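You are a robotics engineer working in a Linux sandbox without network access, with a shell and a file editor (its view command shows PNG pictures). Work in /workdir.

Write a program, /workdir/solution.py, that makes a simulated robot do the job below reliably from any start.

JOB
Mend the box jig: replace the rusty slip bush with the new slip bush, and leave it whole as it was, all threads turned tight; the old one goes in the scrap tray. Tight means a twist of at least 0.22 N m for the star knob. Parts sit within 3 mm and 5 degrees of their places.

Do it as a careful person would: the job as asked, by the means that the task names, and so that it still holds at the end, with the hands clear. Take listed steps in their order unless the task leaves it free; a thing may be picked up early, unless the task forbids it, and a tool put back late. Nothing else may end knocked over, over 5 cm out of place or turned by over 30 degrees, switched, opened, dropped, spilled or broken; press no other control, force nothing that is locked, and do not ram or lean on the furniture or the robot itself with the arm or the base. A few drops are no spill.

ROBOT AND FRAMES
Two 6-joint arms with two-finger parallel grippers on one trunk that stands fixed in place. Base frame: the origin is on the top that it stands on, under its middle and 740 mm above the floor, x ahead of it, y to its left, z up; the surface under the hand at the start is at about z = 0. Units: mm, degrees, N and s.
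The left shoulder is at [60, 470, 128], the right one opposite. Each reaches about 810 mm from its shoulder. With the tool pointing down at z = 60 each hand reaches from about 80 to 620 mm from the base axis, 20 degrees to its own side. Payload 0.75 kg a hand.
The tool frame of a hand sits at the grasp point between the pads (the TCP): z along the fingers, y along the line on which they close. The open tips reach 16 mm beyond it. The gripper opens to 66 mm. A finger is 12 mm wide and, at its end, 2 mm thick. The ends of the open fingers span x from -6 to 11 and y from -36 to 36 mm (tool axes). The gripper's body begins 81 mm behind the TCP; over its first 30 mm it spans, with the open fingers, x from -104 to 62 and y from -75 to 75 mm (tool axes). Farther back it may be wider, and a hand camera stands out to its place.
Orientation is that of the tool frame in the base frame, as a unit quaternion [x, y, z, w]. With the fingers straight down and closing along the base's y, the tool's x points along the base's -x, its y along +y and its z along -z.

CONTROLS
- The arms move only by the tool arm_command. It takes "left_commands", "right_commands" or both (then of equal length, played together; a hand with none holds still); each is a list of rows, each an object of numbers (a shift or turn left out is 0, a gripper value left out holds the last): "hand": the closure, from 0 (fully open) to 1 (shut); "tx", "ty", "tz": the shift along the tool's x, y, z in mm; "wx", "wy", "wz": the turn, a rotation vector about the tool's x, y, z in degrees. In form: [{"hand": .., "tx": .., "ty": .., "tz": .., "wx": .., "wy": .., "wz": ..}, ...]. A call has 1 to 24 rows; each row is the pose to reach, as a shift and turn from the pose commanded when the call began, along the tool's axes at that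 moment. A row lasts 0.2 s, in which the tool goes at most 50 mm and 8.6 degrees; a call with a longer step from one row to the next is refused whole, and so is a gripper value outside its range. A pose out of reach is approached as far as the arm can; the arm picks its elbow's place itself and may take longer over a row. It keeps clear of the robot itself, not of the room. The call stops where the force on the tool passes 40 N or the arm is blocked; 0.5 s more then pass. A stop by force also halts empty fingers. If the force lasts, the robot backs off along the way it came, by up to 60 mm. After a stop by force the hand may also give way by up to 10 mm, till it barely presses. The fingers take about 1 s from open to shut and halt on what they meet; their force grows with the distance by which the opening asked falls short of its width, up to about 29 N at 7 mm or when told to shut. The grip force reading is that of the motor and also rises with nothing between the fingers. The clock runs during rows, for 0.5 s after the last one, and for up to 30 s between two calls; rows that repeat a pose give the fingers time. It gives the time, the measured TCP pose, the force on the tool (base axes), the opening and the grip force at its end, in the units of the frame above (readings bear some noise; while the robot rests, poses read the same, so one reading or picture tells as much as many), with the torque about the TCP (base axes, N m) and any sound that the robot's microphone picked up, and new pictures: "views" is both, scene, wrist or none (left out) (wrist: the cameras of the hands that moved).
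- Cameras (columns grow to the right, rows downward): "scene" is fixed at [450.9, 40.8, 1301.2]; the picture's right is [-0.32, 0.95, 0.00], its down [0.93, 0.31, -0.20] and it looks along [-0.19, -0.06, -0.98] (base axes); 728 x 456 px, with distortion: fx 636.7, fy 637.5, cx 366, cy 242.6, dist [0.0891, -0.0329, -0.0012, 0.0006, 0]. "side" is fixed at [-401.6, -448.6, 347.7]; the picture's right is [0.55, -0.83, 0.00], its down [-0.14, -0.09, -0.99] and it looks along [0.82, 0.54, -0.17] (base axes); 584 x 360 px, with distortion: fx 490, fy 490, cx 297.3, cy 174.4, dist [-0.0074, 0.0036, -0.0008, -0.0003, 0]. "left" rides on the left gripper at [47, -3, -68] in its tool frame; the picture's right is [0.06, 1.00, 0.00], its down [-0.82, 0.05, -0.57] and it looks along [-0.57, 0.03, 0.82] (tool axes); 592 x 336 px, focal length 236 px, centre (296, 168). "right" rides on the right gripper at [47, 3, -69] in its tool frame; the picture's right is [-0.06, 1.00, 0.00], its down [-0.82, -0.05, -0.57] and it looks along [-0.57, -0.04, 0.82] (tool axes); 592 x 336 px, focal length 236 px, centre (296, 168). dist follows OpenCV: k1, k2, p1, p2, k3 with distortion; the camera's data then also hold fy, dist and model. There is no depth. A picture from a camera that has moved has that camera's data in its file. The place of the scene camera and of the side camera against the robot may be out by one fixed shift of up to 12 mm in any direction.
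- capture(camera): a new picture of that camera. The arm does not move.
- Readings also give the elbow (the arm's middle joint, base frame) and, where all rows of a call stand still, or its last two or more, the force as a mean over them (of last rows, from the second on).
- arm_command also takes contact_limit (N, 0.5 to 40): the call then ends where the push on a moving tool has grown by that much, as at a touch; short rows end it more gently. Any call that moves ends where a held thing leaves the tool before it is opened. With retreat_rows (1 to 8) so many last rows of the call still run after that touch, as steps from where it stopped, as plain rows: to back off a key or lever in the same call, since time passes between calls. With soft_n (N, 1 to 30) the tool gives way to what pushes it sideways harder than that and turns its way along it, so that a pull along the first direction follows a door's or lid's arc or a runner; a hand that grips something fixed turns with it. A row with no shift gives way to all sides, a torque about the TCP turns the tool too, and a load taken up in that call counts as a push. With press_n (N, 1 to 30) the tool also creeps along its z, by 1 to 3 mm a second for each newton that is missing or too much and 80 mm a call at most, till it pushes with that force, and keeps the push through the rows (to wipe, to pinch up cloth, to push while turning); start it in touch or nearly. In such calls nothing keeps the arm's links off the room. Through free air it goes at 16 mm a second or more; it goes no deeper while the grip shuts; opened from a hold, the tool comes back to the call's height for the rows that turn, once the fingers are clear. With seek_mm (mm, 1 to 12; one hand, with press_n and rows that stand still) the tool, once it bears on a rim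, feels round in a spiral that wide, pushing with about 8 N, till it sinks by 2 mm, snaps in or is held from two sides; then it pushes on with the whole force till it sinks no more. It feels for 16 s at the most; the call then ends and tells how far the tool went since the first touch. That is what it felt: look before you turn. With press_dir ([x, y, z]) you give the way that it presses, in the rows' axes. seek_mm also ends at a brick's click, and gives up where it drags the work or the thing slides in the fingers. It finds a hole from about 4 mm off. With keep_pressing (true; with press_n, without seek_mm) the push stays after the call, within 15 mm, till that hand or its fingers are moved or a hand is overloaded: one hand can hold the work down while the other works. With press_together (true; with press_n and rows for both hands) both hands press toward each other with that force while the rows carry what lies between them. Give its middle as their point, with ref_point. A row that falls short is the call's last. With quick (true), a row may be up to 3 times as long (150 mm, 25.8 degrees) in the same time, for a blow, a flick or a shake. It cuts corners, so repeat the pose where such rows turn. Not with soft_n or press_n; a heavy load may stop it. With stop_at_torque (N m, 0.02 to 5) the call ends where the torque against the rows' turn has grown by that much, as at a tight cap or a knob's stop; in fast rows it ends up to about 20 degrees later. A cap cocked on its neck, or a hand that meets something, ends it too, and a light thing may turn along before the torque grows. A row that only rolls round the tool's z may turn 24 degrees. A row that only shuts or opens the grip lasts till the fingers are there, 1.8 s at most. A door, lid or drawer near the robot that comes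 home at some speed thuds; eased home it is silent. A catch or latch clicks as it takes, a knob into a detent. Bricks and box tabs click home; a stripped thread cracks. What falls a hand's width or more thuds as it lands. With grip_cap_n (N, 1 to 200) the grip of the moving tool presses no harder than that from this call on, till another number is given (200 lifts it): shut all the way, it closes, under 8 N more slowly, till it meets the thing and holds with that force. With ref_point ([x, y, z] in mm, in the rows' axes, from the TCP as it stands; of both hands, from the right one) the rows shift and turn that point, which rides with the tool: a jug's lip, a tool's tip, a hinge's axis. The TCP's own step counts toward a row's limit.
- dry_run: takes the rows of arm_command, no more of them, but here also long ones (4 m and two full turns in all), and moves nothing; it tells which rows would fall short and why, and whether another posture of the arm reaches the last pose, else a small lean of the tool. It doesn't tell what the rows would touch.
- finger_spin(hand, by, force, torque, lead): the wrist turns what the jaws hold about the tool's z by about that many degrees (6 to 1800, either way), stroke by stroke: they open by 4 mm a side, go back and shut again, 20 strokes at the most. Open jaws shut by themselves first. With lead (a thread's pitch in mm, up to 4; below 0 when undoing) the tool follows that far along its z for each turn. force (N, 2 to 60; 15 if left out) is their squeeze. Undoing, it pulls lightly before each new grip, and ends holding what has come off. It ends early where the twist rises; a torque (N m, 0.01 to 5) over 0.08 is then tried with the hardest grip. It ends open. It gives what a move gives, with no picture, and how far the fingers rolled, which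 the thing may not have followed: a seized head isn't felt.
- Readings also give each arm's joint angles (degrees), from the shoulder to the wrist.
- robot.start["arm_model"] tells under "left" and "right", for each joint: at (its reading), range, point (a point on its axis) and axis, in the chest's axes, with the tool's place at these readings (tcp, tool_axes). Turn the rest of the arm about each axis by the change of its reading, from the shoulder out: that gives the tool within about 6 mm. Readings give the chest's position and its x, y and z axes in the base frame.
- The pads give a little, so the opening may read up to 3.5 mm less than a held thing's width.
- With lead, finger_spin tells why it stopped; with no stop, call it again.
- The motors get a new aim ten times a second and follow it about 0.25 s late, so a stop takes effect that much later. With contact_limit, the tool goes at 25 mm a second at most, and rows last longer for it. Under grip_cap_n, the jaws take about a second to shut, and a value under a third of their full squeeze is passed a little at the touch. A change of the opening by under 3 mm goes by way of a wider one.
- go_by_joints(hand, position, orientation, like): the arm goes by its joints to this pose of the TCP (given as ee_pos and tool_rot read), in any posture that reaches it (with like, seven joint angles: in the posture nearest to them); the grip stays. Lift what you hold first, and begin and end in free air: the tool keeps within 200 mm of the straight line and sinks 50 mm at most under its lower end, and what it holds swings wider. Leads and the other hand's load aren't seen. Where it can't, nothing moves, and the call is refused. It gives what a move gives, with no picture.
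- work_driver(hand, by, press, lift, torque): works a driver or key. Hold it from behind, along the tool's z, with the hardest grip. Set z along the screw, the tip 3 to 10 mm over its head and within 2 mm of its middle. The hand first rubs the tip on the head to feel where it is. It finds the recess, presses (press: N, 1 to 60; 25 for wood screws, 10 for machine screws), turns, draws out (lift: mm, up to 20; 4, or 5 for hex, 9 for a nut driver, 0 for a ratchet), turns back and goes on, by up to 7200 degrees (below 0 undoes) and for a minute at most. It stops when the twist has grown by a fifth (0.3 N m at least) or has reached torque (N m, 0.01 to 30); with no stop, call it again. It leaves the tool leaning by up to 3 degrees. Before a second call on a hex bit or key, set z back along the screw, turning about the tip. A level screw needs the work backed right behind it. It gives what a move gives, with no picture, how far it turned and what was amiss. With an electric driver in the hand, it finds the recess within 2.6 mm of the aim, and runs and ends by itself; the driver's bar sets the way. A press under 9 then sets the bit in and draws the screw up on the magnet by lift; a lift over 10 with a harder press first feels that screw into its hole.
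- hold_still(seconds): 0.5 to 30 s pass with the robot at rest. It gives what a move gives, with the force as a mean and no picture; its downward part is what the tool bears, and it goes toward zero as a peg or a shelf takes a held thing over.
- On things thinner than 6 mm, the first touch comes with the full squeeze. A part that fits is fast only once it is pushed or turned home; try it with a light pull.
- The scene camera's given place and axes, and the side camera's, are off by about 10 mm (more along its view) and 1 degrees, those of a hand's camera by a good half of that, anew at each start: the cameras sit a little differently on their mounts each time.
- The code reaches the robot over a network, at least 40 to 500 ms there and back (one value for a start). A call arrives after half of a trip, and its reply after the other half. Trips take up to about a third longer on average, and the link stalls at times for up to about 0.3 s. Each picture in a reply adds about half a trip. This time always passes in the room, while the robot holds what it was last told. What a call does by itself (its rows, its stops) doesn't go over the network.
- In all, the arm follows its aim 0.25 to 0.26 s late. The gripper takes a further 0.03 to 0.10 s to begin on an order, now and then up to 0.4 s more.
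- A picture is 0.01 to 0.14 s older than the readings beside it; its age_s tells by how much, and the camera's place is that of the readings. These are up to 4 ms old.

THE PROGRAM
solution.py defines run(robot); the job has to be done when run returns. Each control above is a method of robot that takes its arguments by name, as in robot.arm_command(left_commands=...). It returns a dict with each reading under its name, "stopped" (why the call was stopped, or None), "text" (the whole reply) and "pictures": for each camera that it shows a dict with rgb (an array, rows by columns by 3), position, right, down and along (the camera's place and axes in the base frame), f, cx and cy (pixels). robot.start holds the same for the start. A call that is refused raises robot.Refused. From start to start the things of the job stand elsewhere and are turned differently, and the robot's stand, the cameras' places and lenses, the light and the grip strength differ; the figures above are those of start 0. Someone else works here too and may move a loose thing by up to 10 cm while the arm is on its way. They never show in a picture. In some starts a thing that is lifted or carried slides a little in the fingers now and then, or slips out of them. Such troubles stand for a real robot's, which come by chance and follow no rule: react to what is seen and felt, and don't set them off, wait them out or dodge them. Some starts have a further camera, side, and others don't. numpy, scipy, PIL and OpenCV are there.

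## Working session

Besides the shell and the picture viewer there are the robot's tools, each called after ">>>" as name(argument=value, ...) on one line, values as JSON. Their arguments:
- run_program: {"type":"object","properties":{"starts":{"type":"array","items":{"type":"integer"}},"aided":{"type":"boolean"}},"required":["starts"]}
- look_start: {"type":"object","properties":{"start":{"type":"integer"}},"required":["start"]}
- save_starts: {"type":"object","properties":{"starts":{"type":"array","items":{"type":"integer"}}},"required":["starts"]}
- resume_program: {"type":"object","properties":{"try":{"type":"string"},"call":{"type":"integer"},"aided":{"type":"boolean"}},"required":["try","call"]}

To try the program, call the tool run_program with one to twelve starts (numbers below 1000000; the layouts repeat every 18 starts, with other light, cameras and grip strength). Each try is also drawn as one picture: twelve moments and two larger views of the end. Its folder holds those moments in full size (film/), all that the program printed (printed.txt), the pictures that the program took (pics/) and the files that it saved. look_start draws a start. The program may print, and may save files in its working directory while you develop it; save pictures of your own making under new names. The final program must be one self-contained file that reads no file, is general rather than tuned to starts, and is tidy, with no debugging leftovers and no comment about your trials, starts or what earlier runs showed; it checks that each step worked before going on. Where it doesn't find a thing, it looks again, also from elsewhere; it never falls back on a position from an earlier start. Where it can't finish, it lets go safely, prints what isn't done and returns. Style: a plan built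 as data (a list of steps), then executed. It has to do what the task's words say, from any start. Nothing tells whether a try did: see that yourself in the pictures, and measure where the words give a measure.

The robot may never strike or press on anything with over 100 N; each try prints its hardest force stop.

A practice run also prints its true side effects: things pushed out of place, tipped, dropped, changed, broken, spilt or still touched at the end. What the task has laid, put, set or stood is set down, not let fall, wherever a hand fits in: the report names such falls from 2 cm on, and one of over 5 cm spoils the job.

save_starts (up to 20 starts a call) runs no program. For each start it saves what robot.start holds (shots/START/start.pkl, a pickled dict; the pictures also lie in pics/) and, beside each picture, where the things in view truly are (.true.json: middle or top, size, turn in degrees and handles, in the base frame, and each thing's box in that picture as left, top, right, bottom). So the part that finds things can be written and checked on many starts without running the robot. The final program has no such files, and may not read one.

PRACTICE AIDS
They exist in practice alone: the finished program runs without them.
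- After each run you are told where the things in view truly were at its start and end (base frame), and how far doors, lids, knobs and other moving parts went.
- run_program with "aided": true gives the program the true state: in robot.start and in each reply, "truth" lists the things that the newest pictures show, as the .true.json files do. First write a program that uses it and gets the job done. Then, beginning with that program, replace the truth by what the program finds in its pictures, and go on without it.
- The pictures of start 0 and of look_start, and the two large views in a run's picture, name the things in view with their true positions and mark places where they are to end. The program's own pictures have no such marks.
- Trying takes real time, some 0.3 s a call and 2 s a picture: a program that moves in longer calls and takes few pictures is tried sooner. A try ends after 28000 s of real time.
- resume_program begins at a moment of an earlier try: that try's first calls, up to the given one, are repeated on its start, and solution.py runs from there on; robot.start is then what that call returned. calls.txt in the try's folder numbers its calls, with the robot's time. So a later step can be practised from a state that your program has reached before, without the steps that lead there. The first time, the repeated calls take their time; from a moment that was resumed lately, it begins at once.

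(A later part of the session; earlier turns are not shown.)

>>> run_program(starts=[1008,1009,1010,1011,1012,1013,1014,1015,1016,1017,1018,1019])

```text
start 1008: the program ran to its end; ended at 204 s after 129 calls; force stops 0; side effects: none; picture: runs/034_start1008/film.png
truly, at the start (base frame, mm): slip bush middle [322.0, -48.0, 62.0], turned -90.0 degrees; slip bush middle [322.0, -88.0, 62.0], turned -90.0 degrees; new slip bush middle [251.0, -80.0, 18.0], turned -9.0 degrees; slip bush middle [322.0, -192.0, 62.0], turned -90.0 degrees; keeper bar middle [322.0, -120.0, 85.0], turned -90.0 degrees; star knob middle [322.0, -120.0, 102.0], turned -90.0 degrees; rusty slip bush middle [322.0, -152.0, 62.0], turned -90.0 degrees; scrap tray top [292.0, 150.0, 4.0], turned -90.0 degrees; scrap tray middle [292.0, 150.0, 18.0], turned -90.0 degrees; leaflet middle [515.0, -175.0, 133.0], turned -104.0 degrees
truly, at the end (base frame, mm): slip bush middle [322.0, -48.0, 62.0], turned -90.0 degrees; slip bush middle [322.0, -88.0, 62.0], turned -90.0 degrees; new slip bush middle [251.0, -80.0, 18.0], turned -9.0 degrees; slip bush middle [322.0, -192.0, 62.0], turned -90.0 degrees; keeper bar middle [322.0, -120.0, 85.0], turned -90.0 degrees; star knob middle [322.0, -120.0, 102.0], turned -90.0 degrees; rusty slip bush middle [322.0, -152.0, 62.0], turned -90.0 degrees; scrap tray top [292.0, 150.0, 4.0], turned -90.0 degrees; dust cap middle [366.0, 535.0, 9.0], turned 0.0 degrees; dust cap middle [242.0, 535.0, 9.0], turned 0.0 degrees; dust cap middle [428.0, 535.0, 9.0], turned 0.0 degrees; cream clamp block middle [257.0, 644.0, 8.0], turned -90.0 degrees; cream clamp block middle [423.0, 644.0, 8.0], turned -90.0 degrees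; brown clamp block middle [257.0, 698.0, 12.0], turned -90.0 degrees; brown clamp block middle [423.0, 698.0, 12.0], turned -90.0 degrees; black clamp block middle [257.0, 752.0, 9.0], turned -90.0 degrees
Trying to find the new bush: the new slip bush is nowhere to be seen.
Not done: find the new bush; undo the star knob; set the star knob aside; set the keeper bar aside; find the rusty bush; put the rusty bush in the scrap tray; fit the new bush; put the keeper bar back; start the star knob on its thread; turn the star knob tight; take the hands clear.

start 1009: the program ran to its end; ended at 691 s after 272 calls; force stops 0; side effects: none; picture: runs/034_start1009/film.png
truly, at the start (base frame, mm): slip bush middle [222.0, 102.0, 62.0], turned -90.0 degrees; slip bush middle [222.0, 62.0, 62.0], turned -90.0 degrees; new slip bush middle [148.0, -261.0, 18.0], turned 105.0 degrees; slip bush middle [222.0, -42.0, 62.0], turned -90.0 degrees; keeper bar middle [222.0, 30.0, 85.0], turned -90.0 degrees; star knob middle [222.0, 30.0, 102.0], turned -90.0 degrees; rusty slip bush middle [222.0, -2.0, 62.0], turned -90.0 degrees; scrap tray top [192.0, 300.0, 4.0], turned -90.0 degrees; leaflet middle [450.0, -80.0, 133.0], turned -98.0 degrees; scrap tray middle [192.0, 300.0, 18.0], turned -90.0 degrees
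truly, at the end (base frame, mm): slip bush middle [222.0, 102.0, 62.0], turned -90.0 degrees; slip bush middle [222.0, 62.0, 62.0], turned -90.0 degrees; new slip bush middle [222.0, -2.0, 62.0], turned 118.0 degrees; slip bush middle [222.0, -42.0, 62.0], turned -90.0 degrees; keeper bar middle [222.0, 31.0, 85.0], turned -90.0 degrees; star knob middle [222.0, 30.0, 102.0], turned 177.0 degrees; rusty slip bush middle [192.0, 298.0, 22.0], turned -74.0 degrees; scrap tray top [192.0, 300.0, 4.0], turned -90.0 degrees; dust cap middle [328.0, 685.0, 9.0], turned 0.0 degrees; dust cap middle [204.0, 685.0, 9.0], turned 0.0 degrees; scrap tray middle [192.0, 300.0, 18.0], turned -90.0 degrees; cream clamp block middle [323.0, 794.0, 8.0], turned -90.0 degrees; cream clamp block middle [157.0, 794.0, 8.0], turned -90.0 degrees; brown clamp block middle [323.0, 848.0, 12.0], turned -90.0 degrees
The jig is mended.

start 1010: the program ran to its end; ended at 551 s after 258 calls; force stops 0; side effects: none; picture: runs/034_start1010/film.png
truly, at the start (base frame, mm): slip bush middle [222.0, 2.0, 62.0], turned -90.0 degrees; slip bush middle [222.0, -38.0, 62.0], turned -90.0 degrees; new slip bush middle [215.0, -360.0, 18.0], turned 78.0 degrees; slip bush middle [222.0, -142.0, 62.0], turned -90.0 degrees; keeper bar middle [222.0, -70.0, 85.0], turned -90.0 degrees; star knob middle [222.0, -70.0, 102.0], turned -90.0 degrees; rusty slip bush middle [222.0, -102.0, 62.0], turned -90.0 degrees; scrap tray top [192.0, 200.0, 4.0], turned -90.0 degrees; leaflet middle [433.0, -165.0, 133.0], turned -75.0 degrees; dust cap middle [328.0, 585.0, 9.0], turned 0.0 degrees; dust cap middle [266.0, 585.0, 9.0], turned 0.0 degrees; dust cap middle [204.0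, 585.0, 9.0], turned 0.0 degrees; dust cap middle [142.0, 585.0, 9.0], turned 0.0 degrees; cream clamp block middle [323.0, 694.0, 8.0], turned -90.0 degrees; cream clamp block middle [157.0, 694.0, 8.0], turned -90.0 degrees; brown clamp block middle [323.0, 748.0, 12.0], turned -90.0 degrees
truly, at the end (base frame, mm): slip bush middle [222.0, 2.0, 62.0], turned -90.0 degrees; slip bush middle [222.0, -38.0, 62.0], turned -90.0 degrees; new slip bush middle [222.0, -102.0, 62.0], turned 65.0 degrees; slip bush middle [222.0, -142.0, 62.0], turned -90.0 degrees; keeper bar middle [222.0, -70.0, 85.0], turned -90.0 degrees; star knob middle [222.0, -70.0, 102.0], turned 179.0 degrees; rusty slip bush middle [177.0, 159.0, 22.0], turned -102.0 degrees; scrap tray top [192.0, 200.0, 4.0], turned -90.0 degrees; dust cap middle [328.0, 585.0, 9.0], turned 0.0 degrees; dust cap middle [266.0, 585.0, 9.0], turned 0.0 degrees; dust cap middle [204.0, 585.0, 9.0], turned 0.0 degrees; dust cap middle [142.0, 585.0, 9.0], turned 0.0 degrees; cream clamp block middle [323.0, 694.0, 8.0], turned -90.0 degrees; cream clamp block middle [157.0, 694.0, 8.0], turned -90.0 degrees; brown clamp block middle [323.0, 748.0, 12.0], turned -90.0 degrees; leaflet middle [433.0, -165.0, 133.0], turned -75.0 degrees
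Trying to fit the new bush: the new slip bush has slipped out of the fingers.
The jig is mended.

start 1011: the program ran to its end; ended at 504 s after 255 calls; force stops 0; side effects: none; picture: runs/034_start1011/film.png
truly, at the start (base frame, mm): slip bush middle [322.0, -48.0, 62.0], turned -90.0 degrees; slip bush middle [322.0, -88.0, 62.0], turned -90.0 degrees; new slip bush middle [303.0, -440.0, 12.0], turned 1.0 degrees; slip bush middle [322.0, -192.0, 62.0], turned -90.0 degrees; keeper bar middle [322.0, -120.0, 85.0], turned -90.0 degrees; star knob middle [322.0, -120.0, 102.0], turned -90.0 degrees; rusty slip bush middle [322.0, -152.0, 62.0], turned -90.0 degrees; scrap tray top [292.0, 150.0, 4.0], turned -90.0 degrees; scrap tray middle [292.0, 150.0, 18.0], turned -90.0 degrees; leaflet middle [514.0, -20.0, 133.0], turned -84.0 degrees
truly, at the end (base frame, mm): slip bush middle [322.0, -48.0, 62.0], turned -90.0 degrees; slip bush middle [322.0, -88.0, 62.0], turned -90.0 degrees; new slip bush middle [322.0, -152.0, 62.0], turned -12.0 degrees; slip bush middle [322.0, -192.0, 62.0], turned -90.0 degrees; keeper bar middle [322.0, -121.0, 85.0], turned -90.0 degrees; star knob middle [322.0, -120.0, 102.0], turned 172.0 degrees; rusty slip bush middle [292.0, 183.0, 22.0], turned -105.0 degrees; scrap tray top [292.0, 151.0, 4.0], turned -90.0 degrees; dust cap middle [304.0, 535.0, 9.0], turned 0.0 degrees; dust cap middle [366.0, 535.0, 9.0], turned 0.0 degrees; dust cap middle [242.0, 535.0, 9.0], turned 0.0 degrees; dust cap middle [428.0, 535.0, 9.0], turned 0.0 degrees; cream clamp block middle [423.0, 644.0, 8.0], turned -90.0 degrees; scrap tray middle [292.0, 151.0, 18.0], turned -90.0 degrees
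The jig is mended.

start 1012: the program ran to its end; ended at 558 s after 242 calls; force stops 0; side effects: none; picture: runs/034_start1012/film.png
truly, at the start (base frame, mm): slip bush middle [322.0, 52.0, 62.0], turned -90.0 degrees; slip bush middle [322.0, 12.0, 62.0], turned -90.0 degrees; new slip bush middle [212.0, -228.0, 18.0], turned 19.0 degrees; slip bush middle [322.0, -92.0, 62.0], turned -90.0 degrees; keeper bar middle [322.0, -20.0, 85.0], turned -90.0 degrees; star knob middle [322.0, -20.0, 102.0], turned -90.0 degrees; rusty slip bush middle [322.0, -52.0, 62.0], turned -90.0 degrees; scrap tray top [292.0, 250.0, 4.0], turned -90.0 degrees; scrap tray middle [292.0, 250.0, 18.0], turned -90.0 degrees; leaflet middle [535.0, 26.0, 133.0], turned -75.0 degrees
truly, at the end (base frame, mm): slip bush middle [322.0, 52.0, 62.0], turned -90.0 degrees; slip bush middle [322.0, 12.0, 62.0], turned -90.0 degrees; new slip bush middle [322.0, -52.0, 62.0], turned 18.0 degrees; slip bush middle [322.0, -92.0, 62.0], turned -90.0 degrees; keeper bar middle [322.0, -20.0, 85.0], turned -90.0 degrees; star knob middle [322.0, -20.0, 102.0], turned 33.0 degrees; rusty slip bush middle [294.0, 247.0, 22.0], turned -62.0 degrees; scrap tray top [293.0, 250.0, 4.0], turned -90.0 degrees; scrap tray middle [293.0, 250.0, 18.0], turned -90.0 degrees
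The jig is mended.

start 1013: the program ran to its end; ended at 534 s after 243 calls; force stops 0; side effects: none; picture: runs/034_start1013/film.png
truly, at the start (base frame, mm): slip bush middle [272.0, 2.0, 62.0], turned -90.0 degrees; slip bush middle [272.0, -38.0, 62.0], turned -90.0 degrees; new slip bush middle [285.0, -215.0, 18.0], turned 98.0 degrees; slip bush middle [272.0, -142.0, 62.0], turned -90.0 degrees; keeper bar middle [272.0, -70.0, 85.0], turned -90.0 degrees; star knob middle [272.0, -70.0, 102.0], turned -90.0 degrees; rusty slip bush middle [272.0, -102.0, 62.0], turned -90.0 degrees; scrap tray top [242.0, 200.0, 4.0], turned -90.0 degrees; leaflet middle [526.0, -80.0, 133.0], turned -91.0 degrees; scrap tray middle [242.0, 200.0, 18.0], turned -90.0 degrees
truly, at the end (base frame, mm): slip bush middle [272.0, 2.0, 62.0], turned -90.0 degrees; slip bush middle [272.0, -38.0, 62.0], turned -90.0 degrees; new slip bush middle [272.0, -102.0, 62.0], turned 61.0 degrees; slip bush middle [272.0, -142.0, 62.0], turned -90.0 degrees; keeper bar middle [272.0, -70.0, 85.0], turned -90.0 degrees; star knob middle [272.0, -70.0, 102.0], turned 161.0 degrees; rusty slip bush middle [242.0, 203.0, 22.0], turned -150.0 degrees; scrap tray top [242.0, 200.0, 4.0], turned -90.0 degrees; dust cap middle [316.0, 585.0, 9.0], turned 0.0 degrees; dust cap middle [378.0, 585.0, 9.0], turned 0.0 degrees; dust cap middle [254.0, 585.0, 9.0], turned 0.0 degrees; dust cap middle [192.0, 585.0, 9.0], turned 0.0 degrees; cream clamp block middle [373.0, 694.0, 8.0], turned -90.0 degrees; cream clamp block middle [207.0, 694.0, 8.0], turned -90.0 degrees; brown clamp block middle [373.0, 748.0, 12.0], turned -90.0 degrees; brown clamp block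 middle [207.0, 748.0, 12.0], turned -90.0 degrees
The jig is mended.

start 1014: the program ran to its end; ended at 608 s after 248 calls; force stops 0; side effects: none; picture: runs/034_start1014/film.png
truly, at the start (base frame, mm): slip bush middle [322.0, 102.0, 62.0], turned -90.0 degrees; slip bush middle [322.0, 62.0, 62.0], turned -90.0 degrees; new slip bush middle [278.0, -141.0, 18.0], turned -56.0 degrees; slip bush middle [322.0, -42.0, 62.0], turned -90.0 degrees; keeper bar middle [322.0, 30.0, 85.0], turned -90.0 degrees; star knob middle [322.0, 30.0, 102.0], turned -90.0 degrees; rusty slip bush middle [322.0, -2.0, 62.0], turned -90.0 degrees; scrap tray top [292.0, 300.0, 4.0], turned -90.0 degrees; scrap tray middle [292.0, 300.0, 18.0], turned -90.0 degrees; leaflet middle [569.0, 12.0, 133.0], turned -92.0 degrees
truly, at the end (base frame, mm): slip bush middle [322.0, 102.0, 62.0], turned -90.0 degrees; slip bush middle [322.0, 62.0, 62.0], turned -90.0 degrees; new slip bush middle [322.0, -2.0, 62.0], turned 146.0 degrees; slip bush middle [322.0, -42.0, 62.0], turned -90.0 degrees; keeper bar middle [321.0, 30.0, 85.0], turned -90.0 degrees; star knob middle [322.0, 30.0, 102.0], turned 174.0 degrees; rusty slip bush middle [293.0, 306.0, 22.0], turned -59.0 degrees; scrap tray top [292.0, 300.0, 4.0], turned -90.0 degrees; dust cap middle [366.0, 685.0, 9.0], turned 0.0 degrees; dust cap middle [304.0, 685.0, 9.0], turned 0.0 degrees; dust cap middle [428.0, 685.0, 9.0], turned 0.0 degrees; dust cap middle [242.0, 685.0, 9.0], turned 0.0 degrees; scrap tray middle [292.0, 300.0, 18.0], turned -90.0 degrees; cream clamp block middle [423.0, 794.0, 8.0], turned -90.0 degrees; cream clamp block middle [257.0, 794.0, 8.0], turned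 -90.0 degrees; brown clamp block middle [423.0, 848.0, 12.0], turned -90.0 degrees
The jig is mended.

start 1015: the program ran to its end; ended at 655 s after 302 calls; force stops 0; side effects: none; picture: runs/034_start1015/film.png
truly, at the start (base frame, mm): slip bush middle [222.0, 2.0, 62.0], turned -90.0 degrees; slip bush middle [222.0, -38.0, 62.0], turned -90.0 degrees; new slip bush middle [153.0, -177.0, 18.0], turned -126.0 degrees; slip bush middle [222.0, -142.0, 62.0], turned -90.0 degrees; keeper bar middle [222.0, -70.0, 85.0], turned -90.0 degrees; star knob middle [222.0, -70.0, 102.0], turned -90.0 degrees; rusty slip bush middle [222.0, -102.0, 62.0], turned -90.0 degrees; scrap tray top [192.0, 200.0, 4.0], turned -90.0 degrees; leaflet middle [440.0, -29.0, 133.0], turned -106.0 degrees; scrap tray middle [192.0, 200.0, 18.0], turned -90.0 degrees
truly, at the end (base frame, mm): slip bush middle [222.0, 2.0, 62.0], turned -90.0 degrees; slip bush middle [222.0, -38.0, 62.0], turned -90.0 degrees; new slip bush middle [222.0, -102.0, 62.0], turned -85.0 degrees; slip bush middle [222.0, -142.0, 62.0], turned -90.0 degrees; keeper bar middle [223.0, -70.0, 85.0], turned -90.0 degrees; star knob middle [222.0, -70.0, 102.0], turned 176.0 degrees; rusty slip bush middle [192.0, 198.0, 22.0], turned -76.0 degrees; scrap tray top [192.0, 200.0, 4.0], turned -90.0 degrees; dust cap middle [328.0, 585.0, 9.0], turned 0.0 degrees; dust cap middle [266.0, 585.0, 9.0], turned 0.0 degrees; dust cap middle [204.0, 585.0, 9.0], turned 0.0 degrees; cream clamp block middle [323.0, 694.0, 8.0], turned -90.0 degrees; dust cap middle [142.0, 585.0, 9.0], turned 0.0 degrees; brown clamp block middle [323.0, 748.0, 12.0], turned -90.0 degrees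; cream clamp block middle [157.0, 694.0, 8.0], turned -90.0 degrees; brown clamp block middle [157.0, 748.0, 12.0], turned -90.0 degrees
Trying to put the keeper bar back: the keeper bar has slipped out of the fingers.
The jig is mended.

start 1016: the program ran to its end; ended at 530 s after 262 calls; force stops 0; side effects: none; picture: runs/034_start1016/film.png
truly, at the start (base frame, mm): slip bush middle [222.0, 52.0, 62.0], turned -90.0 degrees; slip bush middle [222.0, 12.0, 62.0], turned -90.0 degrees; new slip bush middle [151.0, -139.0, 18.0], turned -33.0 degrees; slip bush middle [222.0, -92.0, 62.0], turned -90.0 degrees; keeper bar middle [222.0, -20.0, 85.0], turned -90.0 degrees; star knob middle [222.0, -20.0, 102.0], turned -90.0 degrees; rusty slip bush middle [222.0, -52.0, 62.0], turned -90.0 degrees; scrap tray top [192.0, 250.0, 4.0], turned -90.0 degrees; leaflet middle [424.0, 15.0, 133.0], turned -92.0 degrees; scrap tray middle [192.0, 250.0, 18.0], turned -90.0 degrees
truly, at the end (base frame, mm): slip bush middle [222.0, 52.0, 62.0], turned -90.0 degrees; slip bush middle [222.0, 12.0, 62.0], turned -90.0 degrees; new slip bush middle [222.0, -52.0, 62.0], turned -6.0 degrees; slip bush middle [222.0, -92.0, 62.0], turned -90.0 degrees; keeper bar middle [222.0, -19.0, 85.0], turned -90.0 degrees; star knob middle [222.0, -20.0, 102.0], turned 178.0 degrees; rusty slip bush middle [192.0, 248.0, 22.0], turned -75.0 degrees; scrap tray top [192.0, 250.0, 4.0], turned -90.0 degrees; dust cap middle [328.0, 635.0, 9.0], turned 0.0 degrees; dust cap middle [266.0, 635.0, 9.0], turned 0.0 degrees; dust cap middle [204.0, 635.0, 9.0], turned 0.0 degrees; cream clamp block middle [323.0, 744.0, 8.0], turned -90.0 degrees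; scrap tray middle [192.0, 250.0, 18.0], turned -90.0 degrees; brown clamp block middle [323.0, 798.0, 12.0], turned -90.0 degrees; cream clamp block middle [157.0, 744.0, 8.0], turned -90.0 degrees; brown clamp block middle [157.0, 798.0, 12.0], turned -90.0 degrees
The jig is mended.

start 1017: the program ran to its end; ended at 545 s after 255 calls; force stops 0; side effects: none; picture: runs/034_start1017/film.png
truly, at the start (base frame, mm): slip bush middle [172.0, 52.0, 62.0], turned -90.0 degrees; slip bush middle [172.0, 12.0, 62.0], turned -90.0 degrees; new slip bush middle [123.0, -164.0, 18.0], turned -71.0 degrees; slip bush middle [172.0, -92.0, 62.0], turned -90.0 degrees; keeper bar middle [172.0, -20.0, 85.0], turned -90.0 degrees; star knob middle [172.0, -20.0, 102.0], turned -90.0 degrees; rusty slip bush middle [172.0, -52.0, 62.0], turned -90.0 degrees; scrap tray top [142.0, 250.0, 4.0], turned -90.0 degrees; leaflet middle [388.0, -158.0, 133.0], turned -79.0 degrees; scrap tray middle [142.0, 250.0, 18.0], turned -90.0 degrees
truly, at the end (base frame, mm): slip bush middle [172.0, 52.0, 62.0], turned -90.0 degrees; slip bush middle [172.0, 12.0, 62.0], turned -90.0 degrees; new slip bush middle [172.0, -52.0, 62.0], turned -76.0 degrees; slip bush middle [172.0, -92.0, 62.0], turned -90.0 degrees; keeper bar middle [172.0, -21.0, 85.0], turned -90.0 degrees; star knob middle [172.0, -20.0, 102.0], turned -35.0 degrees; rusty slip bush middle [143.0, 237.0, 22.0], turned -90.0 degrees; scrap tray top [142.0, 250.0, 4.0], turned -90.0 degrees; dust cap middle [278.0, 635.0, 9.0], turned 0.0 degrees; dust cap middle [216.0, 635.0, 9.0], turned 0.0 degrees; dust cap middle [154.0, 635.0, 9.0], turned 0.0 degrees; cream clamp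 block middle [273.0, 744.0, 8.0], turned -90.0 degrees; dust cap middle [92.0, 635.0, 9.0], turned 0.0 degrees; leaflet middle [388.0, -158.0, 133.0], turned -79.0 degrees; brown clamp block middle [273.0, 798.0, 12.0], turned -90.0 degrees; cream clamp block middle [107.0, 744.0, 8.0], turned -90.0 degrees
The jig is mended.

start 1018: the program ran to its end; ended at 517 s after 241 calls; force stops 0; side effects: none; picture: runs/034_start1018/film.png
truly, at the start (base frame, mm): slip bush middle [322.0, 52.0, 62.0], turned -90.0 degrees; slip bush middle [322.0, 12.0, 62.0], turned -90.0 degrees; new slip bush middle [156.0, -207.0, 18.0], turned 101.0 degrees; slip bush middle [322.0, -92.0, 62.0], turned -90.0 degrees; keeper bar middle [322.0, -20.0, 85.0], turned -90.0 degrees; star knob middle [322.0, -20.0, 102.0], turned -90.0 degrees; rusty slip bush middle [322.0, -52.0, 62.0], turned -90.0 degrees; scrap tray top [292.0, 250.0, 4.0], turned -90.0 degrees; scrap tray middle [292.0, 250.0, 18.0], turned -90.0 degrees; leaflet middle [570.0, -104.0, 133.0], turned -97.0 degrees
truly, at the end (base frame, mm): slip bush middle [322.0, 52.0, 62.0], turned -90.0 degrees; slip bush middle [322.0, 12.0, 62.0], turned -90.0 degrees; new slip bush middle [322.0, -52.0, 62.0], turned 84.0 degrees; slip bush middle [322.0, -92.0, 62.0], turned -90.0 degrees; keeper bar middle [322.0, -20.0, 85.0], turned -90.0 degrees; star knob middle [322.0, -20.0, 102.0], turned 30.0 degrees; rusty slip bush middle [293.0, 248.0, 22.0], turned -61.0 degrees; scrap tray top [292.0, 250.0, 4.0], turned -90.0 degrees; dust cap middle [304.0, 635.0, 9.0], turned 0.0 degrees; dust cap middle [242.0, 635.0, 9.0], turned 0.0 degrees; dust cap middle [366.0, 635.0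, 9.0], turned 0.0 degrees; dust cap middle [428.0, 635.0, 9.0], turned 0.0 degrees; cream clamp block middle [257.0, 744.0, 8.0], turned -90.0 degrees; scrap tray middle [292.0, 250.0, 18.0], turned -90.0 degrees; cream clamp block middle [423.0, 744.0, 8.0], turned -90.0 degrees; brown clamp block middle [257.0, 798.0, 12.0], turned -90.0 degrees
The jig is mended.

start 1019: the program ran to its end; ended at 516 s after 245 calls; force stops 0; side effects: none; picture: runs/034_start1019/film.png
truly, at the start (base frame, mm): slip bush middle [322.0, 2.0, 62.0], turned -90.0 degrees; slip bush middle [322.0, -38.0, 62.0], turned -90.0 degrees; new slip bush middle [169.0, -103.0, 18.0], turned -125.0 degrees; slip bush middle [322.0, -142.0, 62.0], turned -90.0 degrees; keeper bar middle [322.0, -70.0, 85.0], turned -90.0 degrees; star knob middle [322.0, -70.0, 102.0], turned -90.0 degrees; rusty slip bush middle [322.0, -102.0, 62.0], turned -90.0 degrees; scrap tray top [292.0, 200.0, 4.0], turned -90.0 degrees; scrap tray middle [292.0, 200.0, 18.0], turned -90.0 degrees; leaflet middle [533.0, -85.0, 133.0], turned -83.0 degrees
truly, at the end (base frame, mm): slip bush middle [322.0, 2.0, 62.0], turned -90.0 degrees; slip bush middle [322.0, -38.0, 62.0], turned -90.0 degrees; new slip bush middle [322.0, -102.0, 62.0], turned -135.0 degrees; slip bush middle [322.0, -142.0, 62.0], turned -90.0 degrees; keeper bar middle [322.0, -69.0, 85.0], turned -90.0 degrees; star knob middle [322.0, -70.0, 102.0], turned 179.0 degrees; rusty slip bush middle [291.0, 173.0, 22.0], turned -135.0 degrees; scrap tray top [292.0, 201.0, 4.0], turned -90.0 degrees; dust cap middle [304.0, 585.0, 9.0], turned 0.0 degrees; dust cap middle [366.0, 585.0, 9.0],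 turned 0.0 degrees; dust cap middle [242.0, 585.0, 9.0], turned 0.0 degrees; dust cap middle [428.0, 585.0, 9.0], turned 0.0 degrees; cream clamp block middle [257.0, 694.0, 8.0], turned -90.0 degrees; cream clamp block middle [423.0, 694.0, 8.0], turned -90.0 degrees; brown clamp block middle [257.0, 748.0, 12.0], turned -90.0 degrees; brown clamp block middle [423.0, 748.0, 12.0], turned -90.0 degrees
The jig is mended.
```

```bash
cd /workdir; ls runs/034_start1008/pics | head -70; head -40 runs/034_start1008/calls.txt | cut -c1-150
```

```text
000_left.json
000_left.png
000_right.json
000_right.png
000_scene.json
000_scene.png
000_side.json
000_side.png
006_scene.json
006_scene.png
007_scene.json
007_scene.png
008_right.json
008_right.png
011_right.json
011_right.png
015_right.json
015_right.png
019_right.json
019_right.png
022_right.json
022_right.png
026_right.json
026_right.png
029_right.json
029_right.png
033_right.json
033_right.png
036_right.json
036_right.png
040_right.json
040_right.png
044_right.json
044_right.png
048_right.json
048_right.png
050_left.json
050_left.png
053_left.json
053_left.png
057_left.json
057_left.png
060_left.json
060_left.png
064_left.json
064_left.png
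068_left.json
068_left.png
073_right.json
073_right.png
077_right.json
077_right.png
081_left.json
081_left.png
085_left.json
085_left.png
087_scene.json
087_scene.png
091_right.json
091_right.png
095_right.json
095_right.png
098_right.json
098_right.png
102_right.json
102_right.png
105_right.json
105_right.png
109_right.json
109_right.png
1 1.0 s go_by_joints
2 3.6 s arm_command
3 4.6 s go_by_joints
4 7.8 s arm_command
5 7.8 s capture
6 9.6 s capture
7 15.0 s capture
8 18.4 s arm_command
9 18.4 s capture
10 20.2 s arm_command
11 22.2 s arm_command
12 22.3 s capture
13 23.6 s arm_command
14 25.8 s arm_command
15 25.9 s capture
16 27.1 s arm_command
17 28.9 s arm_command
18 29.0 s capture
19 30.7 s arm_command
20 33.4 s arm_command
21 33.5 s capture
22 34.8 s arm_command
23 36.4 s arm_command
24 36.5 s capture
25 37.7 s arm_command
26 41.0 s arm_command
27 41.0 s capture
28 42.3 s arm_command
29 45.1 s arm_command
30 45.2 s capture
31 46.4 s arm_command
32 48.8 s arm_command
33 48.9 s capture
34 50.2 s arm_command
35 54.4 s arm_command
36 54.5 s capture
37 55.7 s arm_command
38 60.8 s arm_command
39 60.8 s capture
40 64.5 s arm_command
```

View /workdir/runs/034_start1008/film.png

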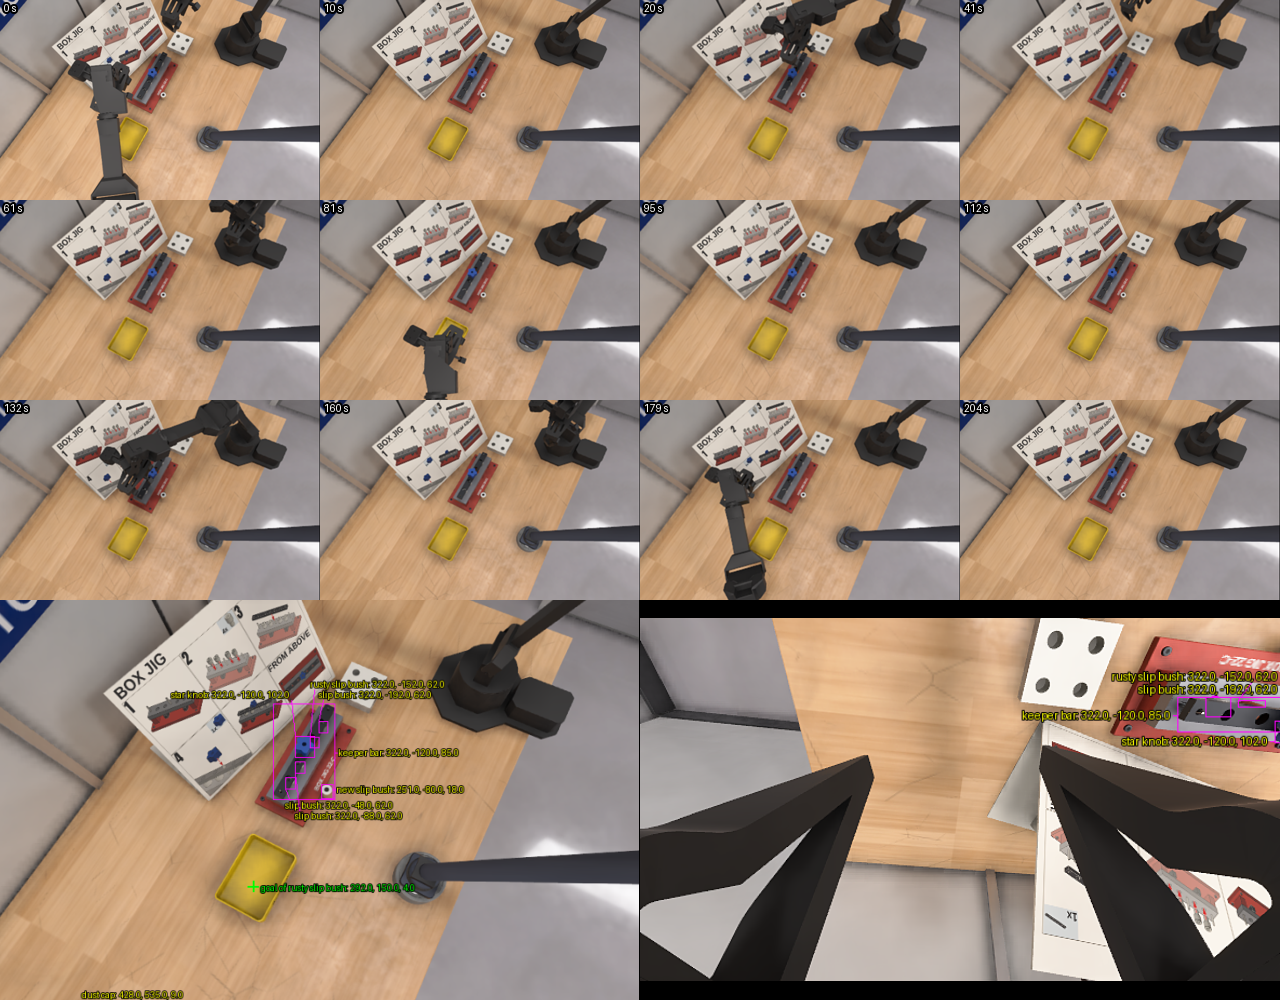

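```bash
cd /workdir; cat runs/034_start1008/printed.txt; ls runs/034_start1008/pics | head -50; cat dev/p2_vision.py
```

```text
Trying to find the new bush: the new slip bush is nowhere to be seen.
Not done: find the new bush; undo the star knob; set the star knob aside; set the keeper bar aside; find the rusty bush; put the rusty bush in the scrap tray; fit the new bush; put the keeper bar back; start the star knob on its thread; turn the star knob tight; take the hands clear.
000_left.json
000_left.png
000_right.json
000_right.png
000_scene.json
000_scene.png
000_side.json
000_side.png
006_scene.json
006_scene.png
007_scene.json
007_scene.png
008_right.json
008_right.png
011_right.json
011_right.png
015_right.json
015_right.png
019_right.json
019_right.png
022_right.json
022_right.png
026_right.json
026_right.png
029_right.json
029_right.png
033_right.json
033_right.png
036_right.json
036_right.png
040_right.json
040_right.png
044_right.json
044_right.png
048_right.json
048_right.png
050_left.json
050_left.png
053_left.json
053_left.png
057_left.json
057_left.png
060_left.json
060_left.png
064_left.json
064_left.png
068_left.json
068_left.png
073_right.json
073_right.png


# ---------------------------------------------------------------- shapes

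WOOD, RED, GREY = (205, 170, 130), (165, 70, 65), (130, 135, 150)
BLACK, BLUE, RUST, YELLOW = (50, 50, 55), (40, 70, 150), (140, 72, 40), (200, 175, 40)
METAL = (np.nan,) * 3   # mirrors its surroundings, so its edges may run either way
TINTS = {WOOD: (0.18, -0.25), METAL: (-0.04, 0.04), RED: (0.74, -0.08), BLUE: (-0.1, 0.38), RUST: (0.58, -0.48),
         YELLOW: (0.12, -1.34)}

CELL = 3.0              # the bench is mapped in square cells
CELLS = grid(np.arange(-120, 660, CELL), np.arange(-720, 520, CELL))
PLAN_SIZE = tuple(len(np.unique(axis)) for axis in CELLS.T)

Edges = namedtuple("Edges", "points tangents tones")
Fit = namedtuple("Fit", "pose support count firmness", defaults=(0.0, 0, None))


def circle(radius, x=0.0, y=0.0, corners=36):
    angles = np.arange(corners) * 2 * np.pi / corners
    return np.c_[x + radius * np.cos(angles), y + radius * np.sin(angles)]


def rectangle(half_x, half_y, x=0.0, y=0.0):
    return np.array([(1, -1), (1, 1), (-1, 1), (-1, -1)]) * (half_x, half_y) + (x, y)


def raised(outline, z):
    return np.c_[outline, np.full(len(outline), float(z))]


def along_outline(outline, spacing=3.0):
    """Points along a closed outline, with the direction and the number of their side."""
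    sides = np.roll(outline, -1, 0) - outline
    counts = np.maximum(1, np.round(norm(sides) / spacing)).astype(int)
    index = np.repeat(np.arange(len(outline)), counts)
    share = np.concatenate([(np.arange(n) + 0.5) / n for n in counts])
    return outline[index] + sides[index] * share[:, None], unit(sides)[index], index


class Prism:
    """An anticlockwise outline drawn out along z, with round holes in its end faces."""

    def __init__(self, outline, low, high, colour, holes=(), traced=True, hollow=False):
        self.outline, self.low, self.high = np.asarray(outline, float), low, high
        self.colour, self.traced, self.hollow = colour, traced, hollow
        self.rim, self.rim_way, self.rim_side = along_outline(self.outline)
        self.holes = [along_outline(circle(*hole, corners=24)[::-1]) for hole in holes]
        sides = np.roll(self.outline, -1, 0) - self.outline
        self.normals = np.c_[sides[:, 1], -sides[:, 0]]

    def remoteness(self, eye):
        return (abs(np.clip(eye[2], self.low, self.high) - eye[2]),
                norm(self.outline.mean(0) - eye[:2]))

    def edges(self, eye):
        """The edges that face the eye, as (points, tangents, kind), the solid on their left."""
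        facing = ((eye[:2] - self.outline) * self.normals).sum(1) > 0
        seen = facing[self.rim_side]
        found = []
        for z, face_seen, way in ((self.high, eye[2] > self.high, 1), (self.low, eye[2] < self.low, -1)):
            rim, tangents = raised(self.rim, z), way * raised(self.rim_way, 0)
            if not face_seen:
                found.append((rim[seen], -tangents[seen], "outline"))
                continue
            found.append((rim[~seen], tangents[~seen], "outline"))
            if not self.hollow:
                found.append((rim[seen], tangents[seen], "crease"))
            found += [(raised(p, z), way * raised(t, 0), "hole") for p, t, _ in self.holes]
        heights = np.arange(self.low + 1.5, self.high - 1, 2.0)
        for corner in np.flatnonzero(facing != np.roll(facing, 1)):
            points = np.c_[np.tile(self.outline[corner], (len(heights), 1)), heights]
            found.append((points, np.tile(-Z if facing[corner] else Z, (len(heights), 1)), "outline"))
        return found

    @cached_property
    def surface(self):
        """Points that are spread over the walls and the upper face."""
        middle = self.outline.mean(0)
        rings = np.linspace(0, 1, int(norm(self.rim - middle).min() / 6) + 2)[:0 if self.hollow else -1]
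        levels = np.linspace(self.low, self.high, int((self.high - self.low) / 7) + 2)
        return np.concatenate([raised(self.rim, z) for z in levels]
                              + [raised(middle + ring * (self.rim[::2] - middle), self.high) for ring in rings])

    def paint(self, canvas, view, frame, value):
        ends = [view.project(carry(frame, raised(self.outline, z))) for z in (self.low, self.high)]
        if not np.isfinite(ends).all():
            return
        low, high = np.round(np.clip(ends, -9000, 9000) * 8).astype(np.int32)
        sides = np.stack([low, np.roll(low, -1, 0), np.roll(high, -1, 0), high], 1)
        for polygon in (low, high, *sides):
            cv2.fillPoly(canvas, [polygon], value, shift=3)


# ---------------------------------------------------------------- pictures

class View:
    """A picture with its lens; fitted poses are in the camera's own frame."""

    def __init__(self, picture):
        self.rgb = picture["rgb"].astype(np.float32)
        self.smooth = cv2.GaussianBlur(self.rgb, (0, 0), 0.6)
        self.size = np.array(self.rgb.shape[1::-1])
        self.focal = np.array([picture["f"], picture.get("fy", picture["f"])])
        self.centre = np.array([picture["cx"], picture["cy"]], float)
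        self.distortion = np.asarray(picture.get("dist", np.zeros(5)), float)
        axes = np.array([picture[name] for name in ("right", "down", "along")]).T
        self.camera = pose(picture["position"], Rotation.from_matrix(axes).as_matrix())
        self.hidden = np.zeros(self.rgb.shape[:2], np.uint8)

    @cached_property
    def colours(self):
        """For each known colour, the pixels that come nearest to it; the bench tells the picture's cast."""
        tints, light, wood_light = tint(self.smooth), self.smooth[..., 1], 160.0
        burnt = self.smooth > 250
        for _ in range(3):
            near = (norm(tints - TINTS[WOOD]) < 0.12) & (light > 70) & ~burnt.any(-1)
            if near.mean() > 0.02:
                tints, wood_light = tints - np.median(tints[near], 0) + TINTS[WOOD], np.median(light[near])

        # A channel that is burnt out may be brighter than it reads; where all are, the colour counts as none.
        tints[burnt[..., 0], 0] = np.maximum(tints[burnt[..., 0], 0], 0.07)
        tints[burnt[..., 1], 1] -= 0.03
        tints[burnt[..., 1:].all(-1)] = TINTS[METAL]
        nearest = np.argmin([norm(tints - value) for value in TINTS.values()], 0)
        masks = {colour: nearest == number for number, colour in enumerate(TINTS)}
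        masks[BLACK] = masks[METAL] & (light < 0.62 * wood_light) | masks[WOOD] & (light < 0.35 * wood_light)
        masks[METAL] &= ~masks[BLACK]
        masks[WOOD] &= ~masks[BLACK]
        return masks

    @cached_property
    def ground(self):
        """The pixels of what parts may lie on: the bench, the jig's base and the tray."""
        return self.colours[WOOD] | self.colours[RED] | self.colours[YELLOW]

    def isolated(self, colour):
        """The same view, with all that has another colour painted over like the bench."""
        own = ndimage.binary_fill_holes(ndimage.binary_opening(self.colours[colour], np.ones((3, 3))))
        share = cv2.GaussianBlur(own.astype(np.float32), (0, 0), 0.6)[..., None]
        view = copy(self)
        view.rgb = view.smooth = share * self.smooth + (1 - share) * np.float32(WOOD)
        view.colours, view.ground = {**self.colours, colour: own}, ~own
        return view

    def project(self, points):
        depth = np.where(points[..., 2:] > 5, points[..., 2:], np.nan)
        flat = points[..., :2] / depth
        if self.distortion.any():
            k1, k2, p1, p2, k3 = self.distortion
            x, y = flat[..., 0], flat[..., 1]
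            r2 = np.minimum(x * x + y * y, 1.0)
            radial = 1 + r2 * (k1 + r2 * (k2 + r2 * k3))
            flat = np.stack([x * radial + 2 * p1 * x * y + p2 * (r2 + 2 * x * x),
                             y * radial + 2 * p2 * x * y + p1 * (r2 + 2 * y * y)], -1)
        return flat * self.focal + self.centre

    def plan(self, mask, z):
        """The cells of the bench, at some height, that lie in sight on a mask's pixels."""
        pixels = self.project(carry(inverse(self.camera), raised(CELLS, z)))
        return (self.contains(pixels) & self.read((mask > 0) & (self.hidden == 0), pixels)).reshape(PLAN_SIZE)

    def contains(self, pixels, margin=2):
        return ((pixels >= margin) & (pixels <= self.size - 1 - margin)).all(-1)

    def read(self, image, pixels):
        index = np.clip(np.round(np.nan_to_num(pixels)), 0, self.size - 1).astype(int)
        return image[index[..., 1], index[..., 0]]

    def sample(self, image, pixels):
        where = np.nan_to_num(pixels, nan=-9.0).astype(np.float32)
        return cv2.remap(image, where, None, cv2.INTER_LINEAR, borderMode=cv2.BORDER_REPLICATE)

    def trace(self, frame, edges):
        """The pixels of edge points, and their normals out of the solid."""
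        pixels = self.project(carry(frame, edges.points))
        way = unit(self.project(carry(frame, edges.points + 0.2 * edges.tangents)) - pixels)
        return pixels, np.stack([-way[..., 1], way[..., 0]], -1)

    def cover(self, shape, frame):
        """The pixels that a shape covers."""
        mask = np.zeros_like(self.hidden)
        for prism in shape:
            prism.paint(mask, self, frame, 1)
        return cv2.dilate(mask, np.ones((5, 5), np.uint8))

    def visible_edges(self, shape, frame, hidden):
        """A shape's edges in sight, each with the step in colour that it should show."""
        eye = inverse(frame)[:3, 3]
        order = sorted(shape, key=lambda prism: prism.remoteness(eye), reverse=True)
        labels = np.zeros_like(self.hidden)
        for number, prism in enumerate(order, 1):
            prism.paint(labels, self, frame, number)
        labels[hidden > 0] = len(order) + 1
        colours = np.array([WOOD] + [prism.colour for prism in order] + [METAL])
        parts = [(np.zeros((0, 3)),) * 3]
        for number, prism in enumerate(order, 1):
            for points, tangents, kind in prism.edges(eye) if prism.traced else ():
                pixels, normals = self.trace(frame, Edges(points, tangents, None))
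                inner, outer = (self.read(labels, pixels + way * normals) for way in (-1.5, 2.5))
                beyond = outer < number if kind == "outline" else outer == number
                keep = self.contains(pixels, 3) & (inner == number) & beyond
                tones = unit(colours[number] - colours[outer])
                if kind != "outline":
                    tones[:] = unit(np.ones(3)) if kind == "hole" and prism.colour not in (BLACK, METAL) else 0
                parts.append((points[keep], tangents[keep], np.nan_to_num(tones[keep])))
        return Edges(*(np.concatenate(column) for column in zip(*parts)))

    def find_edges(self, pixels, normals, tones, reach):
        """How far along each normal the best edge lies, and how strong it is."""
        steps = span(reach + 2, 0.5)
        profile = self.sample(self.smooth, pixels[:, None] + steps[:, None] * normals[:, None])
        strength = contrast(profile[:, :-4] - profile[:, 4:], tones[:, None])
        steps = steps[2:-2]
        middle = strength[:, 1:-1]
        peaks = (middle >= strength[:, :-2]) & (middle >= strength[:, 2:])
        merit = np.sqrt(middle) * peaks * np.exp(-0.5 * (steps[1:-1] / (0.8 * reach)) ** 2)
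        best, rows = merit.argmax(1) + 1, np.arange(len(pixels))
        before, peak, after = (strength[rows, best + k] for k in (-1, 0, 1))
        fine = np.clip(0.5 * (after - before) / np.maximum(2 * peak - before - after, 1e-3), -1, 1)
        return steps[best] + 0.5 * fine, np.where(merit.max(1) > 0, peak, 0)

    def fit(self, edges_at, frame, doubt, reaches, pivot=None):
        """Pull a pose onto the picture's edges, within a doubt about the axes of the pivot."""
        pivot = frame if pivot is None else pivot
        rest, step, doubt = inverse(pivot) @ frame, np.zeros(6), np.array(doubt, float)
        for reach in reaches:
            frame = pivot @ twist(step) @ rest
            edges = edges_at(frame)
            if len(edges.points) < 12:
                return Fit(frame)
            pixels, normals = self.trace(frame, edges)
            offsets, strength = self.find_edges(pixels, normals, edges.tones, reach)
            targets = pixels + offsets[:, None] * normals
            trust = np.clip((strength - 6) / 25, 0, 1)
            for _ in range(4):
                probes = pivot @ twists(step + np.r_[np.zeros((1, 6)), 0.01 * np.eye(6)]) @ rest
                misses = np.nan_to_num(((self.project(carry(probes, edges.points)) - targets) * normals).sum(-1))
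                slopes = (misses[1:] - misses[0]) / 0.01
                weights = 2 * trust / (1 + (misses[0] / max(0.35 * reach, 0.6)) ** 2) ** 2
                firmness = (slopes * weights) @ slopes.T + np.diag(doubt ** -2)
                step -= np.linalg.solve(firmness, (slopes * weights) @ misses[0] + step / doubt ** 2)
        agreed = (np.abs(misses[0]) < 1.0) & (strength > 10)
        return Fit(pivot @ twist(step) @ rest, agreed.mean(), int(agreed.sum()), firmness)

    def rank(self, edges, frames, blur):
        """How well each of many poses lays the same edges on the blurred picture."""
        blurred = cv2.GaussianBlur(self.rgb, (0, 0), blur)
        stride = max(1, len(edges.points) // 220)
        edges = Edges(*(column[::stride] for column in edges))
        scores = []
        for batch in np.array_split(frames, len(frames) // 500 + 1):
            pixels, normals = self.trace(batch, edges)
            inner, outer = (self.sample(blurred, pixels + way * blur * normals) for way in (-1.2, 1.2))
            strength = contrast(inner - outer, edges.tones)
            clear = self.contains(pixels) & (self.read(self.hidden, pixels) == 0)
            scores.append(np.where(clear, strength / (strength + 30), 0.15).mean(1))
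        return np.concatenate(scores)

    def locate(self, shape, frame, doubt, steps=None, pivot=None, hidden=None, blur=2.0, tries=4):
        """The pose of a shape, sought among steps about the pivot and then fitted."""
        hidden = self.hidden if hidden is None else hidden

        def edges_at(guess):
            return self.visible_edges(shape, guess, hidden)

        if steps is None:
            return self.fit(edges_at, frame, doubt, (6, 4, 2.5, 1.5, 1.5), pivot)
        pivot = frame if pivot is None else pivot
        pivots = pivot @ twists(steps)
        frames = pivots @ inverse(pivot) @ frame
        edges = self.visible_edges(shape, frame, np.zeros_like(hidden))
        if len(edges.points) < 12:
            return Fit(frame)
        scores = self.rank(edges, frames, blur)
        marks = self.project(carry(frames, edges.points[::len(edges.points) // 8]))
        fits = []
        for _ in range(tries):
            best = scores.argmax()
            fits.append(self.fit(edges_at, frames[best], doubt, (2.5 * blur, 4, 2.5, 1.5, 1.5), pivots[best]))
            scores[np.nan_to_num(norm(marks - marks[best])).max(1) < 3 * blur] = 0
        return max(fits, key=lambda fit: fit.support * fit.count)


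def tint(rgb):
    """Red and blue against green, whatever the brightness."""
    logs = np.log(rgb + 8.0)
    return logs[..., ::2] - logs[..., 1:2]


def contrast(steps, tones):
    """The size of steps in colour, as far as they go the way that is expected."""
    size = norm(steps)
    agreement = np.where(tones.any(-1), np.maximum((steps * tones).sum(-1), 0), 0.7 * size)
    return np.sqrt(size * agreement)
```

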